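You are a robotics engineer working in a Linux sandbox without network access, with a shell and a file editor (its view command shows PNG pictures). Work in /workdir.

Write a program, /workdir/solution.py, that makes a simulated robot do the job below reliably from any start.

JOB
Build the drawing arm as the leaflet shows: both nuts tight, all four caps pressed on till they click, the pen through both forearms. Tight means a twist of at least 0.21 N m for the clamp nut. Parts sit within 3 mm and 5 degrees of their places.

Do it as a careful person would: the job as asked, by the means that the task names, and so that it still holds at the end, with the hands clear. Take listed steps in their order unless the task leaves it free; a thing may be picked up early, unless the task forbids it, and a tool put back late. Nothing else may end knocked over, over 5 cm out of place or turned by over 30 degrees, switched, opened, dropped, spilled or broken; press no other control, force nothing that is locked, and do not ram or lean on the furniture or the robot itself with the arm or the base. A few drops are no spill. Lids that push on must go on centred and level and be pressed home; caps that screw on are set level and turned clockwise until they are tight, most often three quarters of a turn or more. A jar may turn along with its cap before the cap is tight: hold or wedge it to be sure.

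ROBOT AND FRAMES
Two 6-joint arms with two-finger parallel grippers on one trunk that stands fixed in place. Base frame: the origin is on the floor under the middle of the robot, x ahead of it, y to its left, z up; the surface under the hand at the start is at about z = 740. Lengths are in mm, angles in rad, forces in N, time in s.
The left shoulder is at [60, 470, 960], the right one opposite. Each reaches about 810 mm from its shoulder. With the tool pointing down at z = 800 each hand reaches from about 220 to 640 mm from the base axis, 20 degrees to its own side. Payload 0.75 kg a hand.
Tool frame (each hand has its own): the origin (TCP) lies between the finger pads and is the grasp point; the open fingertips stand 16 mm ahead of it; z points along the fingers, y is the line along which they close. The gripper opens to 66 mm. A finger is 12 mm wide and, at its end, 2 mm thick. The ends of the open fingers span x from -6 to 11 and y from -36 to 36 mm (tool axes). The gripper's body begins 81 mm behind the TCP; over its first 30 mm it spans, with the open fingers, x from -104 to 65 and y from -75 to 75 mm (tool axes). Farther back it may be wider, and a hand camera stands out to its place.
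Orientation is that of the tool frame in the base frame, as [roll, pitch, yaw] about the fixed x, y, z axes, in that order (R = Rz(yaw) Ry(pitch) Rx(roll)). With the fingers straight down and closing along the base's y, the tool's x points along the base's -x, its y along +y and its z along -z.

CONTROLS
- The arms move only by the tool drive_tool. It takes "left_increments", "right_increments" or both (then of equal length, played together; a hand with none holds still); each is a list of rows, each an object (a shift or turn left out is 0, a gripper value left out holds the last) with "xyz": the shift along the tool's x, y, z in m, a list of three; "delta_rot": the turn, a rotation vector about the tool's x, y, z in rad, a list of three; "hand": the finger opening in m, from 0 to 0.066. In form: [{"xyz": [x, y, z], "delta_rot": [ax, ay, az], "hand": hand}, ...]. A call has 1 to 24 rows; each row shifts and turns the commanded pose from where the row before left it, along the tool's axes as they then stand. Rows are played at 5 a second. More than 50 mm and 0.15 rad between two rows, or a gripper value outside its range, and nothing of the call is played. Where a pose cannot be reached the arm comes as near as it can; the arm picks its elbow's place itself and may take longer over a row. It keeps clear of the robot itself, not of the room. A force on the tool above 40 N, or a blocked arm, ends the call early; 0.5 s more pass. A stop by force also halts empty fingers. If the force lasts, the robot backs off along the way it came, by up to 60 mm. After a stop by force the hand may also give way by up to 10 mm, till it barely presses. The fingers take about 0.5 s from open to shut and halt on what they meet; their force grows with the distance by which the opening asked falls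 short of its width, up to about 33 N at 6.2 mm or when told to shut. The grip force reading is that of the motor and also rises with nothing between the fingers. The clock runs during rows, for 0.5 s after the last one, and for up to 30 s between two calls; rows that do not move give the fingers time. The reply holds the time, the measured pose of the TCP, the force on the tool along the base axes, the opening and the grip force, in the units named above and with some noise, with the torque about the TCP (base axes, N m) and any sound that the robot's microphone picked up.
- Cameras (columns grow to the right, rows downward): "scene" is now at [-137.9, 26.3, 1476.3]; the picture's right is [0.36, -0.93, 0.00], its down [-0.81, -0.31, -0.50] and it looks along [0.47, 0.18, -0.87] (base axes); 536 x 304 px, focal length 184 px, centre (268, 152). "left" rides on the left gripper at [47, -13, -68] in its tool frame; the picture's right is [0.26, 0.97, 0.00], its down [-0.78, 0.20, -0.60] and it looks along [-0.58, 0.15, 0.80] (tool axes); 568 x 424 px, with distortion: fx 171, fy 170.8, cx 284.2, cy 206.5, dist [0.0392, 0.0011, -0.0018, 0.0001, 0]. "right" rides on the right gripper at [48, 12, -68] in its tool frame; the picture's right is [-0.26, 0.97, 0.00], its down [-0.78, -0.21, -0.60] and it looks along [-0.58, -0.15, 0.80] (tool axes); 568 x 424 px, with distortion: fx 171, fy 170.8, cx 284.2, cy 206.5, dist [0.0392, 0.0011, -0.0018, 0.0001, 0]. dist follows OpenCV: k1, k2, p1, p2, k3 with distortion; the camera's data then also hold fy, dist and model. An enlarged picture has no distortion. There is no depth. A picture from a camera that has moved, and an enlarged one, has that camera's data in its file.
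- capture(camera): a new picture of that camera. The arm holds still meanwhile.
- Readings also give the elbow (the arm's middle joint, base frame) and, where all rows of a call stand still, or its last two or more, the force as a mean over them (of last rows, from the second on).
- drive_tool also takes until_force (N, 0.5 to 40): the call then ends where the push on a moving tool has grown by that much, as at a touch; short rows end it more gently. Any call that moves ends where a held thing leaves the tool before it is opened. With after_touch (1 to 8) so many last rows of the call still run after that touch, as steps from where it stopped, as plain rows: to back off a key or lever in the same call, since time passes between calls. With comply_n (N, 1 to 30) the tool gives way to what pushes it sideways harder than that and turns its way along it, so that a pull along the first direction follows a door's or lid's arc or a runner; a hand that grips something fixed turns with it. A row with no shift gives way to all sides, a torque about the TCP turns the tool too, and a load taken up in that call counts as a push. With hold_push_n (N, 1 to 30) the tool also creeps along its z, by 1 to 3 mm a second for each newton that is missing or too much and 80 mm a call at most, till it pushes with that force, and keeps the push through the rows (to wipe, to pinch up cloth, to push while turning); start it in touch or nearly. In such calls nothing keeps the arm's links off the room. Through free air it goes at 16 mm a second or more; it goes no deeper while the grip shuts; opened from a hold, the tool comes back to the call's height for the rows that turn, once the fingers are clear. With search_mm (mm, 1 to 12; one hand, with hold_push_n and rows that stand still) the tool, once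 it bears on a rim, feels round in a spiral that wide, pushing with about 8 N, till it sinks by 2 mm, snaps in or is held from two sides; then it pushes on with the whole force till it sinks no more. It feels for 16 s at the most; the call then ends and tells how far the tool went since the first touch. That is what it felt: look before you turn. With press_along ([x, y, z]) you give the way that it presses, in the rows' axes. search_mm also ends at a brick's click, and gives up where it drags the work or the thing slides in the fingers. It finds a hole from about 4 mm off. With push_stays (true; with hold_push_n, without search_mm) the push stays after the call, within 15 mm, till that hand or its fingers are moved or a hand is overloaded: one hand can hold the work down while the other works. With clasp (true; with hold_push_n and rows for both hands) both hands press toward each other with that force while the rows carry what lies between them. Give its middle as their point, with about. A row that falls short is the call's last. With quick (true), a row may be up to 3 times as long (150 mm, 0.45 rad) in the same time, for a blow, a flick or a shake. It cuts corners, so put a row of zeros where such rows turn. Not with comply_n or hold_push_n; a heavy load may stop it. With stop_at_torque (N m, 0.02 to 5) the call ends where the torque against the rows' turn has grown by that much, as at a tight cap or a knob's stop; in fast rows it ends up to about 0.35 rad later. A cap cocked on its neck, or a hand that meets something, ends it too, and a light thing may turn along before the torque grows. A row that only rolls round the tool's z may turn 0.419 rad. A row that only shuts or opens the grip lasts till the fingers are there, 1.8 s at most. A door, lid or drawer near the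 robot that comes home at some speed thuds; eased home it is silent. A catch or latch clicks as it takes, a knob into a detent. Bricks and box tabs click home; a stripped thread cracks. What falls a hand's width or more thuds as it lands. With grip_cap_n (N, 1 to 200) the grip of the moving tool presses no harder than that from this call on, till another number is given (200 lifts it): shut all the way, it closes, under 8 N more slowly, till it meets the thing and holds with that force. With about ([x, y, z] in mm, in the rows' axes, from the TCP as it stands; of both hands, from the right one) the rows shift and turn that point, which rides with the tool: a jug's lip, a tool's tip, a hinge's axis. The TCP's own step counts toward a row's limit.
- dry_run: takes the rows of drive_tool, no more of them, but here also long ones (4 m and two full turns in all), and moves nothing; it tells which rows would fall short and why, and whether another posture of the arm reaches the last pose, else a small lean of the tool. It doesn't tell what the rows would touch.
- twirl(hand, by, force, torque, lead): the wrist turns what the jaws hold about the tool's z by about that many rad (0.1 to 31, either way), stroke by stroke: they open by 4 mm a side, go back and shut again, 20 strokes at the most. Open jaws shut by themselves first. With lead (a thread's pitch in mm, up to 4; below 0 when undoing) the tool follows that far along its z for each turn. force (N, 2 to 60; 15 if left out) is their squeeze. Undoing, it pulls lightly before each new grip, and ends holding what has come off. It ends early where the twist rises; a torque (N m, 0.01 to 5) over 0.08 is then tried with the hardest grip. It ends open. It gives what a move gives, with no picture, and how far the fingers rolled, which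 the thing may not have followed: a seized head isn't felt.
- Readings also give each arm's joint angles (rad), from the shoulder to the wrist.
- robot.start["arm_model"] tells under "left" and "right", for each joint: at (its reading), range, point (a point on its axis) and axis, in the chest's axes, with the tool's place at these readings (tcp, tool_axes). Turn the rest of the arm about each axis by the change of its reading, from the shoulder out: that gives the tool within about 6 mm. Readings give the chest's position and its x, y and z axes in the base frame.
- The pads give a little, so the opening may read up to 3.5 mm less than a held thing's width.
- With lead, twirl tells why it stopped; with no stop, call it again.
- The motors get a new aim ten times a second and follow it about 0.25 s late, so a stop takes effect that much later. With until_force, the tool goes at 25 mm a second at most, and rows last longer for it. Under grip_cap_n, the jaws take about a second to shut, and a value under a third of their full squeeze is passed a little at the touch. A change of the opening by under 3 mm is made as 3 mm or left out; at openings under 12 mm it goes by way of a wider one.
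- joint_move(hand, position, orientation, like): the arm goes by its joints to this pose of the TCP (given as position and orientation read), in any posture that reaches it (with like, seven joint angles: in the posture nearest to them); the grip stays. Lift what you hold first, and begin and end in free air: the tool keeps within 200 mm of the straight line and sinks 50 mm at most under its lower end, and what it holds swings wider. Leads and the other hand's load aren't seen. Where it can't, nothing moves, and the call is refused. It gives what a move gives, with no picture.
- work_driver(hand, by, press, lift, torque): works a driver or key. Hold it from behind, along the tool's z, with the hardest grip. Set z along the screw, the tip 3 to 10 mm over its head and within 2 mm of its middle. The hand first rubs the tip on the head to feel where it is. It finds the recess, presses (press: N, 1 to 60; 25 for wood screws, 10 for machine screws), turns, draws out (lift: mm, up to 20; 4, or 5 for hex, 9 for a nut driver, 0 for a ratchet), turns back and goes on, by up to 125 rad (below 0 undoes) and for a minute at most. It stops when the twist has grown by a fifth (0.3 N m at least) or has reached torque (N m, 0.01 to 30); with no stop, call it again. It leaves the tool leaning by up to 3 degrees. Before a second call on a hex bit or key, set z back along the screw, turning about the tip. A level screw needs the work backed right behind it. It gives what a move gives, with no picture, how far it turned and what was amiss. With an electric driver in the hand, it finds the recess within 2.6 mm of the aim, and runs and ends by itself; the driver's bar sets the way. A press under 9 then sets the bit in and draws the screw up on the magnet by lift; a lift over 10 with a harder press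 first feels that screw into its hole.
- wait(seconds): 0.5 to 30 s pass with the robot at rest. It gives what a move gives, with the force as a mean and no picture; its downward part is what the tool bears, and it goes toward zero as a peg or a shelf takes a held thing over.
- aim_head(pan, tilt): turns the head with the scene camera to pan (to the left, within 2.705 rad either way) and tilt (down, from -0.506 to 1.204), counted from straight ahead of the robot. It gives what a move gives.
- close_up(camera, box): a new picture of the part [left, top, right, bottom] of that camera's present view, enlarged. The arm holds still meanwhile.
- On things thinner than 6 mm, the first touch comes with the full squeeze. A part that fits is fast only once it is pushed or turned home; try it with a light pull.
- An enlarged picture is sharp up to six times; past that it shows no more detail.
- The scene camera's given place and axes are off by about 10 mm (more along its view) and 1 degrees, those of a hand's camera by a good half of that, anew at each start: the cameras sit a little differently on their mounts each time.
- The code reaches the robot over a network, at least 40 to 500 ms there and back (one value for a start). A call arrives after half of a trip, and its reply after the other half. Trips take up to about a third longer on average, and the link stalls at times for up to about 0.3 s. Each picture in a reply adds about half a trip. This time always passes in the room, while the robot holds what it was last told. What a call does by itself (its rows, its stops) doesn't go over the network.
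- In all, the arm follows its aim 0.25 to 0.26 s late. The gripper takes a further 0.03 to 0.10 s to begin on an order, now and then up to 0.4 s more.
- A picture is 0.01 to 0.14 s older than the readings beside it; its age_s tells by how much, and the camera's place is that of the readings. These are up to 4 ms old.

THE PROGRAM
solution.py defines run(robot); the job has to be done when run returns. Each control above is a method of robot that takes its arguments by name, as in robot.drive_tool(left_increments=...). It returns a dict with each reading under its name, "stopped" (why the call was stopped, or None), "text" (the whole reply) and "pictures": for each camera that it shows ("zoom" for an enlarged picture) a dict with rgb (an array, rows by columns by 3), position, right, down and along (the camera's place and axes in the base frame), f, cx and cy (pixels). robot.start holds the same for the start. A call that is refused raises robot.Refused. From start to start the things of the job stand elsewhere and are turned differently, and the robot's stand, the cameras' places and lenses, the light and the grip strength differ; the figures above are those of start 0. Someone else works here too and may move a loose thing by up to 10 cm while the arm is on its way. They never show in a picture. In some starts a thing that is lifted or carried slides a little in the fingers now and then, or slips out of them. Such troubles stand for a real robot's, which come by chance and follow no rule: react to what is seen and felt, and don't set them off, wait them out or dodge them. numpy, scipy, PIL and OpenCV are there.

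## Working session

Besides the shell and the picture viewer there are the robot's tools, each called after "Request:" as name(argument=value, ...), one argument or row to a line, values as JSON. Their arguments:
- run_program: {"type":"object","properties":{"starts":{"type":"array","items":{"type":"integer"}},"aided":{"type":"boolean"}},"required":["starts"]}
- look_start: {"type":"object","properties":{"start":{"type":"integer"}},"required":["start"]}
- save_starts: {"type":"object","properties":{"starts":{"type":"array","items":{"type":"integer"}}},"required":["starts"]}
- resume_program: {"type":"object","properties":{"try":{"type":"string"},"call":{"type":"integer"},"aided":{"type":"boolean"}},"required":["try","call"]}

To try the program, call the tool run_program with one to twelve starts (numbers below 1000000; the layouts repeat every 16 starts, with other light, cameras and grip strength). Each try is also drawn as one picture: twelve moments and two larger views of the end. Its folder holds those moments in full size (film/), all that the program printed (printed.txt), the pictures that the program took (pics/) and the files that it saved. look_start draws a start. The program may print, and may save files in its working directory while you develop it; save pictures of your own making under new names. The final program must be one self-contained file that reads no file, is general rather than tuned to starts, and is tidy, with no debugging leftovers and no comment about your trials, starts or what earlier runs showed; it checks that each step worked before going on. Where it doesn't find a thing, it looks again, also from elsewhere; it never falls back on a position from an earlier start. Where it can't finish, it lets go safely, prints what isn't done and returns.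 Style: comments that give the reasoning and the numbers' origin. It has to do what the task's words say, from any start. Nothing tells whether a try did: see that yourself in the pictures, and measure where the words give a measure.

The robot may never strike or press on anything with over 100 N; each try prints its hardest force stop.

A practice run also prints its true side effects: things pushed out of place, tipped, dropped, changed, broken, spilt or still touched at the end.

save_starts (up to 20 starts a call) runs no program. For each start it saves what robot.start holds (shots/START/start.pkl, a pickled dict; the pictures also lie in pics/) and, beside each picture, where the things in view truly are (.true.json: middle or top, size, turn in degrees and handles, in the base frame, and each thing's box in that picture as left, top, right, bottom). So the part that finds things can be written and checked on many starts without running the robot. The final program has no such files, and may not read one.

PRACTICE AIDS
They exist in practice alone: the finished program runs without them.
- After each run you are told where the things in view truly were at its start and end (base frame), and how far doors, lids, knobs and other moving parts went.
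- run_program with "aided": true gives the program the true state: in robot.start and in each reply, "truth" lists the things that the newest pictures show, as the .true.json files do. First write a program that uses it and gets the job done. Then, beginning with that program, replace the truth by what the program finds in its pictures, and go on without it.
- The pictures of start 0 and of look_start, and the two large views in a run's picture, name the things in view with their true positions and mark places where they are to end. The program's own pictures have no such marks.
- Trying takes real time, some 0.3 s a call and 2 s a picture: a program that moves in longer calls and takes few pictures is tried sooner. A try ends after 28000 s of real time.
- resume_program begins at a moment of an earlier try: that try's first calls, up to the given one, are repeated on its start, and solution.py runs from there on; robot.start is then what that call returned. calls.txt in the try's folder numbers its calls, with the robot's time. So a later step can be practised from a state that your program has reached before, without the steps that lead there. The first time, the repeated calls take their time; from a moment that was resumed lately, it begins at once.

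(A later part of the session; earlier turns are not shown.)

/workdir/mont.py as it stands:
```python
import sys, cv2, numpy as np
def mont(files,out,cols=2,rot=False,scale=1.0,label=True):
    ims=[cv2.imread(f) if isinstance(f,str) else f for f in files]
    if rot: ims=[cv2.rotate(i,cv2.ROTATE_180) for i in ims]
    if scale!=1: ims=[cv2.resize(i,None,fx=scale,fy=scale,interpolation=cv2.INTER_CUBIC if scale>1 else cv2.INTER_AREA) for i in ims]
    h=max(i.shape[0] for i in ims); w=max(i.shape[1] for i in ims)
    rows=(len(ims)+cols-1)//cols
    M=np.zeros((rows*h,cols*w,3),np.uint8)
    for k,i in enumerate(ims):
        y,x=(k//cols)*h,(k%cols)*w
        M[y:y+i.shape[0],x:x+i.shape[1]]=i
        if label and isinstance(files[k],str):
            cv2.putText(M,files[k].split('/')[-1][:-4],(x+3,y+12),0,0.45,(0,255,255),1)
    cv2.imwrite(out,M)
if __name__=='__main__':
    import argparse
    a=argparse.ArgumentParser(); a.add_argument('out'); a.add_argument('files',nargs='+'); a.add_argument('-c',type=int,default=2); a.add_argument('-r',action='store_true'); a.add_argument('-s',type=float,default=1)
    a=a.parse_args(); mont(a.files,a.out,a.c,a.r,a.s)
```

View /workdir/v/a.png

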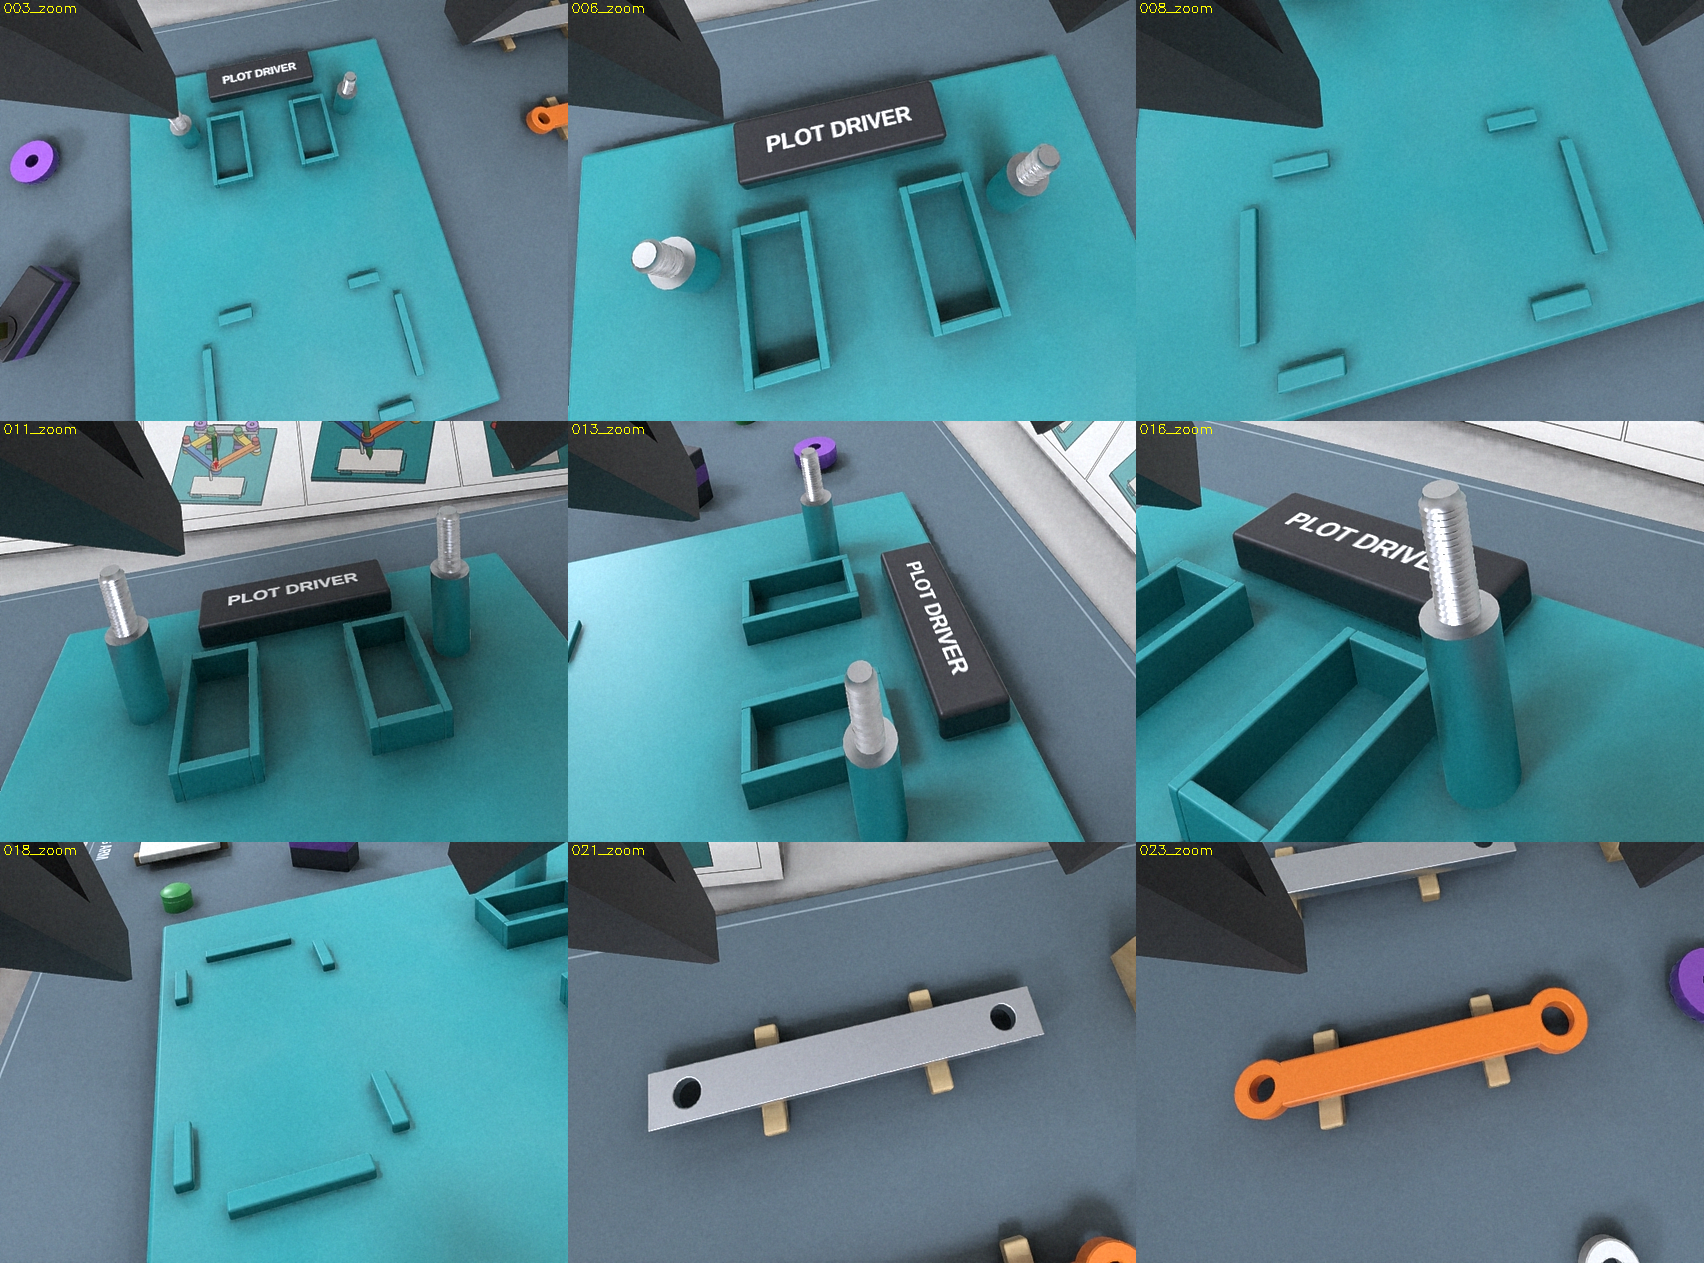

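View /workdir/v/b.png

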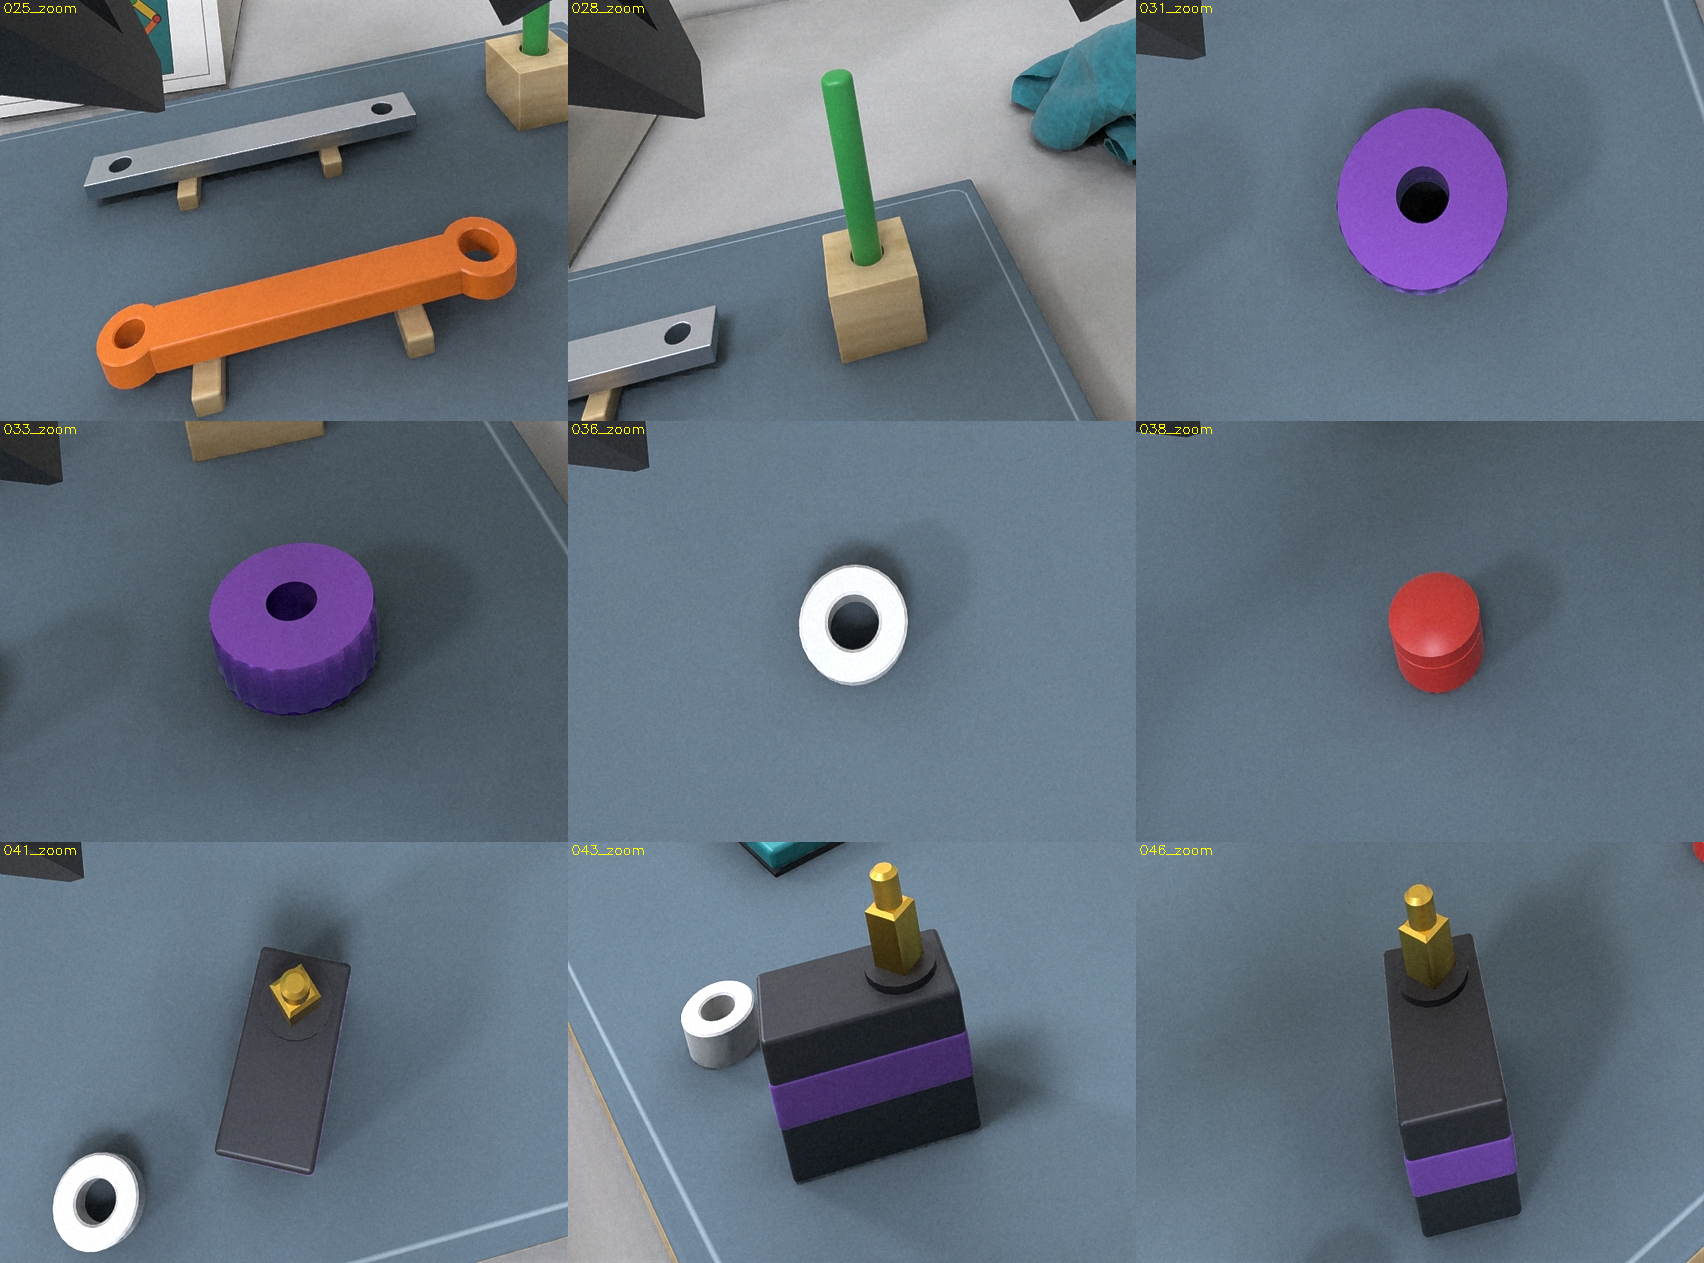

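View /workdir/v/c.png

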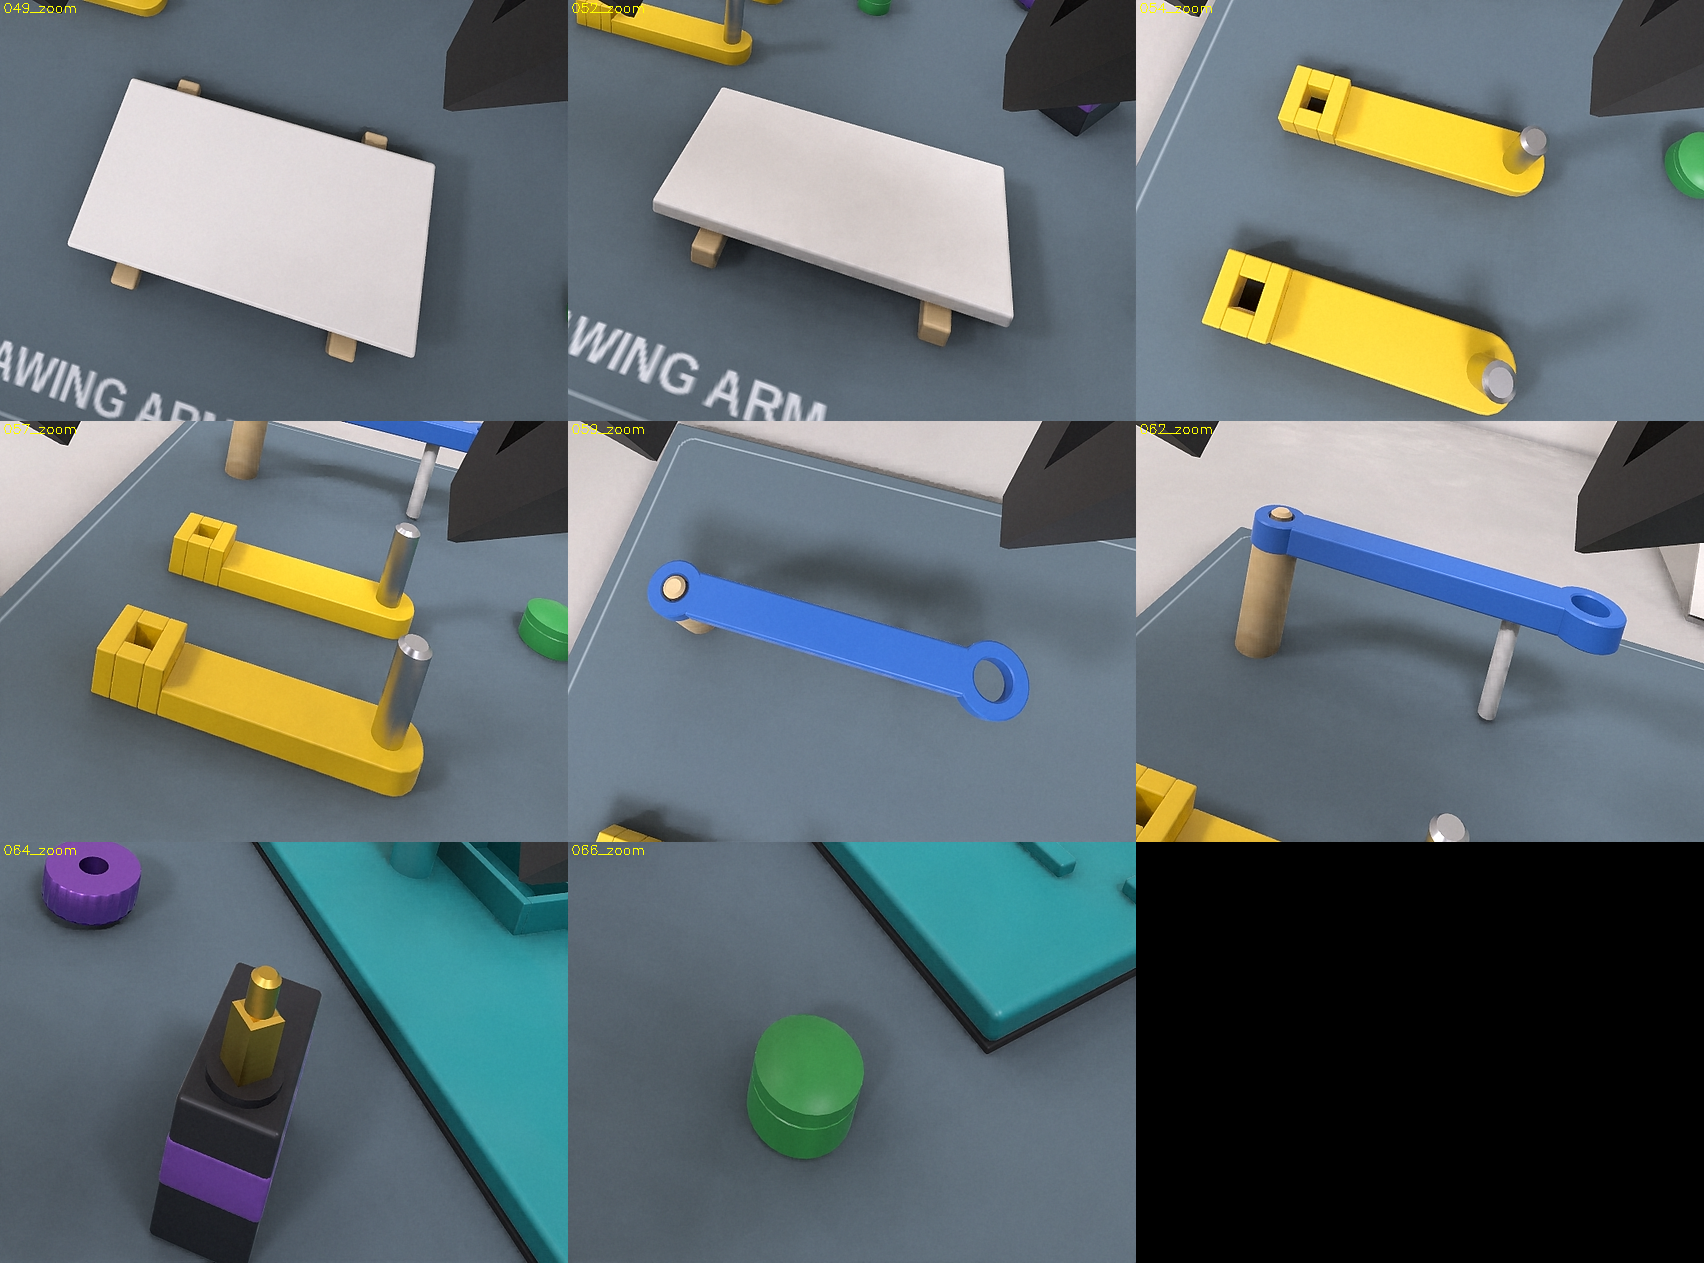

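```bash
cd /workdir; python3 - <<'E'
import pickle
L=pickle.load(open('runs/005_start12/log.pkl','rb'))
seen=set()
for e in L:
    for t in e['truth'] or []:
        if t['name'] not in seen: seen.add(t['name']); print(e['tag'],t)
print(L[1]['truth']); print(L[1]['box'],{k:v for k,v in L[1]['pic'].items() if k!='rgb'})
for e in L[:8]: print(e['tag'],e['read']['right_contact_force'],e['read']['right_position'])
E
ls runs/005_start12/pics | grep true | head -3
```

```text
base top {'name': 'drawing slate', 'centre': [315.0, 150.0, 761.0], 'size': [110.0, 56.0, 6.0], 'yaw': -90.0, 'tilt': 0, 'foot_top_z': [758.0, 764.0]}
base top {'name': 'servo motor', 'centre': [408.0, 54.0, 780.0], 'size': [20.0, 40.0, 60.0], 'yaw': -128.0, 'tilt': 0, 'foot_top_z': [750.0, 810.0]}
base top {'name': 'upper arm', 'centre': [435.0, 247.0, 768.0], 'size': [83.0, 18.0, 36.0], 'yaw': -90.0, 'tilt': 0, 'foot_top_z': [750.0, 786.0]}
base top {'name': 'spacer ring', 'centre': [265.0, -250.0, 755.0], 'size': [18.0, 18.0, 10.0], 'yaw': 60.0, 'tilt': 0, 'foot_top_z': [750.0, 760.0]}
base top {'name': 'footed forearm', 'centre': [515.0, 231.0, 775.0], 'size': [125.0, 22.0, 50.0], 'yaw': -90.0, 'tilt': 0, 'foot_top_z': [750.0, 800.0]}
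base top {'name': 'plain forearm', 'centre': [445.0, -354.0, 763.0], 'size': [125.0, 22.0, 10.0], 'yaw': -90.0, 'tilt': 0, 'foot_top_z': [758.0, 768.0]}
base top {'name': 'clamp bar', 'centre': [525.0, -340.0, 762.0], 'size': [140.0, 18.0, 8.0], 'yaw': -90.0, 'tilt': 0, 'foot_top_z': [758.0, 766.0]}
base top {'name': 'felt pen', 'centre': [524.0, -470.0, 802.0], 'size': [11.0, 11.0, 105.0], 'yaw': -90.0, 'tilt': 1, 'foot_top_z': [750.0, 855.0]}
base top {'name': 'shaft cap', 'centre': [312.0, 37.0, 756.0], 'size': [18.0, 18.0, 13.0], 'yaw': 130.0, 'tilt': 0, 'foot_top_z': [750.0, 763.0]}
base top {'name': 'elbow cap', 'centre': [305.0, -400.0, 756.0], 'size': [15.0, 15.0, 13.0], 'yaw': -90.0, 'tilt': 0, 'foot_top_z': [750.0, 763.0]}
base top {'name': 'clamp nut', 'centre': [497.0, 64.0, 757.0], 'size': [28.0, 28.0, 14.0], 'yaw': -64.0, 'tilt': 0, 'foot_top_z': [750.0, 764.0]}
[{'name': 'drawing slate', 'centre': [315.0, 150.0, 761.0], 'size': [110.0, 56.0, 6.0], 'yaw': -90.0, 'tilt': 0, 'foot_top_z': [758.0, 764.0]}, {'name': 'servo motor', 'centre': [408.0, 54.0, 780.0], 'size': [20.0, 40.0, 60.0], 'yaw': -128.0, 'tilt': 0, 'foot_top_z': [750.0, 810.0]}, {'name': 'upper arm', 'centre': [435.0, 247.0, 768.0], 'size': [83.0, 18.0, 36.0], 'yaw': -90.0, 'tilt': 0, 'foot_top_z': [750.0, 786.0]}, {'name': 'spacer ring', 'centre': [265.0, -250.0, 755.0], 'size': [18.0, 18.0, 10.0], 'yaw': 60.0, 'tilt': 0, 'foot_top_z': [750.0, 760.0]}, {'name': 'footed forearm', 'centre': [515.0, 231.0, 775.0], 'size': [125.0, 22.0, 50.0], 'yaw': -90.0, 'tilt': 0, 'foot_top_z': [750.0, 800.0]}, {'name': 'servo motor', 'centre': [282.0, -295.0, 780.0], 'size': [20.0, 40.0, 60.0], 'yaw': 66.0, 'tilt': 0, 'foot_top_z': [750.0, 810.0]}, {'name': 'upper arm', 'centre': [380.0, 247.0, 768.0], 'size':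 [83.0, 18.0, 36.0], 'yaw': -90.0, 'tilt': 0, 'foot_top_z': [750.0, 786.0]}, {'name': 'spacer ring', 'centre': [370.0, -400.0, 755.0], 'size': [18.0, 18.0, 10.0], 'yaw': -90.0, 'tilt': 0, 'foot_top_z': [750.0, 760.0]}, {'name': 'plain forearm', 'centre': [445.0, -354.0, 763.0], 'size': [125.0, 22.0, 10.0], 'yaw': -90.0, 'tilt': 0, 'foot_top_z': [758.0, 768.0]}, {'name': 'clamp bar', 'centre': [525.0, -340.0, 762.0], 'size': [140.0, 18.0, 8.0], 'yaw': -90.0, 'tilt': 0, 'foot_top_z': [758.0, 766.0]}, {'name': 'felt pen', 'centre': [524.0, -470.0, 802.0], 'size': [11.0, 11.0, 105.0], 'yaw': -90.0, 'tilt': 1, 'foot_top_z': [750.0, 855.0]}, {'name': 'shaft cap', 'centre': [312.0, 37.0, 756.0], 'size': [18.0, 18.0, 13.0], 'yaw': 130.0, 'tilt': 0, 'foot_top_z': [750.0, 763.0]}, {'name': 'elbow cap', 'centre': [305.0, -400.0, 756.0], 'size': [15.0, 15.0, 13.0], 'yaw': -90.0, 'tilt': 0, 'foot_top_z': [750.0, 763.0]}, {'name': 'clamp nut', 'centre': [497.0, 64.0, 757.0], 'size': [28.0, 28.0, 14.0], 'yaw': -64.0, 'tilt': 0, 'foot_top_z': [750.0, 764.0]}, {'name': 'elbow cap', 'centre': [374.0, -558.0, 746.0], 'size': [15.0, 15.0, 13.0], 'yaw': 37.0, 'tilt': 0, 'foot_top_z': [740.0, 753.0]}, {'name': 'clamp nut', 'centre': [445.0, -470.0, 757.0], 'size': [28.0, 28.0, 14.0], 'yaw': -90.0, 'tilt': 0, 'foot_top_z': [750.0, 764.0]}]
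[204, 62, 385, 197] {'position': array([466.1, -99.1, 975. ]), 'right': array([ 0.2537,  0.9668, -0.0309]), 'down': array([ 0.8311, -0.2015,  0.5183]), 'along': array([ 0.4948, -0.1572, -0.8546]), 'f': 542.9, 'cx': 252.2, 'cy': 447.8, 'age_s': 0.091}
base top [-10.3, -9.7, -4.7] [430.7, -114.0, 1015.4]
base far [-4.4, -2.9, 0.9] [506.2, -111.6, 902.8]
base near [6.9, 7.1, -1.2] [368.1, -117.2, 878.9]
base far front [4.7, 6.9, -1.8] [421.5, -116.6, 882.7]
base far side [-7.5, -3.0, 0.6] [497.4, -166.8, 896.9]
stud [6.1, 3.5, -2.1] [464.1, -188.0, 864.3]
base near side [-0.2, 0.1, -3.6] [356.8, -170.2, 865.9]
bar [-9.5, -1.6, -1.2] [537.7, -351.7, 896.8]
```

```bash
cd /workdir; grep -h -o '{"name": "plotter[^}]*}' shots/*/pics/*.true.json | sort | uniq | head -5
cat > ba0.py <<'E'
import pickle, numpy as np, cv2
from scipy.optimize import least_squares
from scipy.spatial.transform import Rotation as Rot
L=pickle.load(open('runs/005_start12/log.pkl','rb'))
def uv(k,x,y):
    return 567-(x-568*(k%3)),420-(y-421*((k%9)//3))
names=dict(L=265,W=180,T=10,sx=75,sy=60,sz=69,shz=46,px0=45,px1=92,py0=17,py1=43,pz=22,gy=58,gx0=-112,gx1=-72,gz=14,gxa=-125,gxb=-60,gyy=37)
def pts(p):
    class N: pass
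    n=N(); n.__dict__.update(dict(zip(names,p)))
    return dict(FL=[n.L/2,n.W/2,n.T],FR=[n.L/2,-n.W/2,n.T],NL=[-n.L/2,n.W/2,n.T],NR=[-n.L/2,-n.W/2,n.T],
      SL=[n.sx,n.sy,n.sz],SR=[n.sx,-n.sy,n.sz],
      LFL=[n.px1,n.py1,n.pz],LFR=[n.px1,n.py0,n.pz],LNL=[n.px0,n.py1,n.pz],LNR=[n.px0,n.py0,n.pz],
      RFR=[n.px1,-n.py1,n.pz],RFL=[n.px1,-n.py0,n.pz],RNR=[n.px0,-n.py1,n.pz],RNL=[n.px0,-n.py0,n.pz],
      LNLb=[n.px0,n.py1,n.T],RNLb=[n.px0,-n.py0,n.T],RNRb=[n.px0,-n.py1,n.T],
      GLN=[n.gx0,n.gy,n.gz],GLF=[n.gx1,n.gy,n.gz],GRN=[n.gx0,-n.gy,n.gz],GRF=[n.gx1,-n.gy,n.gz],
      AL=[n.gxa,n.gyy,n.gz],AR=[n.gxa,-n.gyy,n.gz],BL=[n.gxb,n.gyy,n.gz],BR=[n.gxb,-n.gyy,n.gz])
obs={0:dict(FR=(376,39),NR=(499,398),SR=(349,77),LNL=(215,184),LNR=(252,177),RNR=(338,155),RNL=(303,163),RFL=(289,98),RFR=(321,93),LFR=(243,111),GLF=(208,347),GRF=(398,291),GRN=(420,374),BL=(235,313),BR=(363,277),AR=(397,407)),
 1:dict(FL=(582,157),FR=(1055,57),SL=(645,256),SR=(1048,157),LFL=(733,228),LFR=(807,212),LNL=(746,389),LNR=(830,367),RFL=(899,188),RFR=(967,173),RNL=(934,335),RNR=(1010,315)),
 2:dict(GLF=(1248,208),GLN=(1249,345),GRF=(1567,139),GRN=(1600,251),BL=(1301,162),BR=(1511,118),AL=(1311,370),AR=(1562,299)),
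 3:dict(FL=(70,633),FR=(497,553),SL=(111,571),SR=(448,512),LFL=(186,652),LFR=(258,641),LNL=(169,773),LNR=(263,757),LNLb=(177,801),RFL=(343,624),RFR=(409,613),RNL=(371,725),RNR=(453,709),RNLb=(375,753),RNRb=(452,736)),
 4:dict(FL=(904,492),SL=(809,453),SR=(859,671),LFL=(850,555),LFR=(860,590),LNL=(742,579),LNR=(745,619),RNL=(741,708),RNR=(742,775)),
 6:dict(NL=(164,927),GLN=(207,957),GLF=(290,940),GRN=(228,1196),GRF=(374,1158),AL=(181,984),AR=(183,1152),BL=(323,951),BR=(390,1097),LNR=(505,919))}
B=np.array([422.5,-100,750])
ks=list(obs)
def res(x,fix):
    p=x[:len(names)].copy()
    P=pts(p); out=[]
    for i,k in enumerate(ks):
        c=L[k]['pic']; d=x[len(names)+6*i:][:6]
        R=Rot.from_rotvec(d[:3]).as_matrix()@np.stack([c['right'],c['down'],c['along']],1)
        for n,o in obs[k].items():
            q=R.T@(np.array(P[n])+B-c['position']-d[3:])
            out+=list(np.array([c['cx'],c['cy']])+c['f']*q[:2]/q[2]-uv(k,*o))
    for n,v in fix.items(): out.append(100*(p[list(names).index(n)]-v))
    return np.array(out)
import sys
fix=dict(L=float(sys.argv[1]),sz=69)
x=least_squares(res,np.r_[list(names.values()),np.zeros(6*len(ks))],args=(fix,),loss='soft_l1').x
print({n:round(v,1) for n,v in zip(names,x)}); print(np.abs(res(x,fix)).mean())
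for i,k in enumerate(ks):
    d=x[len(names)+6*i:][:6]; print(k,np.degrees(d[:3]).round(2),d[3:].round(1))
E
python3 ba0.py 265
```

```text
{"name": "plotter base", "centre": [472.0, 50.0, 784.0], "size": [200.0, 235.0, 69.0], "yaw": -90.0, "tilt": 0, "foot_top_z": [750.0, 819.0], "box": [199, 83, 324, 226]}
{"name": "plotter base", "centre": [472.0, 50.0, 784.0], "size": [200.0, 235.0, 69.0], "yaw": -90.0, "tilt": 0, "foot_top_z": [750.0, 819.0], "box": [214, 146, 265, 195]}
{"name": "plotter base", "centre": [472.0, 50.0, 784.0], "size": [200.0, 235.0, 69.0], "yaw": -90.0, "tilt": 0, "foot_top_z": [750.0, 819.0], "box": [387, 32, 577, 186]}
{'L': np.float64(265.0), 'W': np.float64(225.1), 'T': np.float64(3.8), 'sx': np.float64(77.0), 'sy': np.float64(65.3), 'sz': np.float64(69.0), 'shz': np.float64(-94.2), 'px0': np.float64(34.5), 'px1': np.float64(87.0), 'py0': np.float64(19.5), 'py1': np.float64(48.7), 'pz': np.float64(16.7), 'gy': np.float64(67.4), 'gx0': np.float64(-109.0), 'gx1': np.float64(-63.3), 'gz': np.float64(3.9), 'gxa': np.float64(-121.7), 'gxb': np.float64(-49.5), 'gyy': np.float64(46.9)}
0.883404284495868
0 [ 1.01 -0.8   1.55] [-6.8 -3.7 48.6]
1 [-0.52 -0.55  1.56] [ 5.1  4.9 29.9]
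2 [-1.79 -0.28  1.76] [-14.9   8.5  26.6]
3 [-1.29 -1.22  2.71] [-22.1   2.6  15.5]
4 [-0.38 -0.99  1.94] [  9.1 -31.1  18.3]
6 [ 0.32 -1.21  1.55] [-12.9 -35.9  10.3]
```

```bash
cd /workdir; python3 ba0.py 235 | sed 's/np.float64//g'
```

```text
{'L': (235.0), 'W': (199.6), 'T': (11.2), 'sx': (68.3), 'sy': (57.9), 'sz': (69.0), 'shz': (113.8), 'px0': (30.6), 'px1': (77.1), 'py0': (17.3), 'py1': (43.2), 'pz': (22.6), 'gy': (59.8), 'gx0': (-96.7), 'gx1': (-56.1), 'gz': (11.2), 'gxa': (-107.9), 'gxb': (-43.9), 'gyy': (41.6)}
0.8834042415990951
0 [ 1.01 -0.79  1.55] [-2.3 -3.2 12.7]
1 [-0.52 -0.55  1.56] [-0.4  4.2  8.9]
2 [-1.79 -0.28  1.76] [-2.6  7.9  8.6]
3 [-1.29 -1.22  2.71] [-10.8   2.7   3.1]
4 [-0.38 -0.99  1.94] [  1.  -11.3   4.1]
6 [ 0.32 -1.21  1.55] [ -2.7 -15.1   0.2]
```

```bash
cd /workdir; python3 - <<'E'
import pickle,cv2,numpy as np
from mont import mont
from lib0 import proj
import json
ims=[]
for s in range(16):
    st=pickle.load(open(f'shots/{s}/start.pkl','rb')); c=st['pictures']['scene']
    t=[x for x in json.load(open(f'shots/{s}/pics/000_scene.true.json'))['things'] if x['name']=='drawing slate'][0]
    B=np.array(t['centre'])+[100,-250,-11]
    X,Y=np.meshgrid(B[0]+350-np.arange(250)*2.8,B[1]+650-np.arange(464)*2.8,indexing='ij')
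    d=np.stack([X,Y,0*X+750],-1)-c['position']
    u=c['cx']+c['f']*(d@c['right'])/(d@c['along']);v=c['cy']+c['f']*(d@c['down'])/(d@c['along'])
    im=cv2.remap(c['rgb'][...,::-1].copy(),u.astype('f4'),v.astype('f4'),cv2.INTER_CUBIC)
    cv2.putText(im,str(s),(3,14),0,0.5,(0,255,255),1); ims.append(im)
mont(ims,'v/a.png',4)
E
```

```text
(no output)
```

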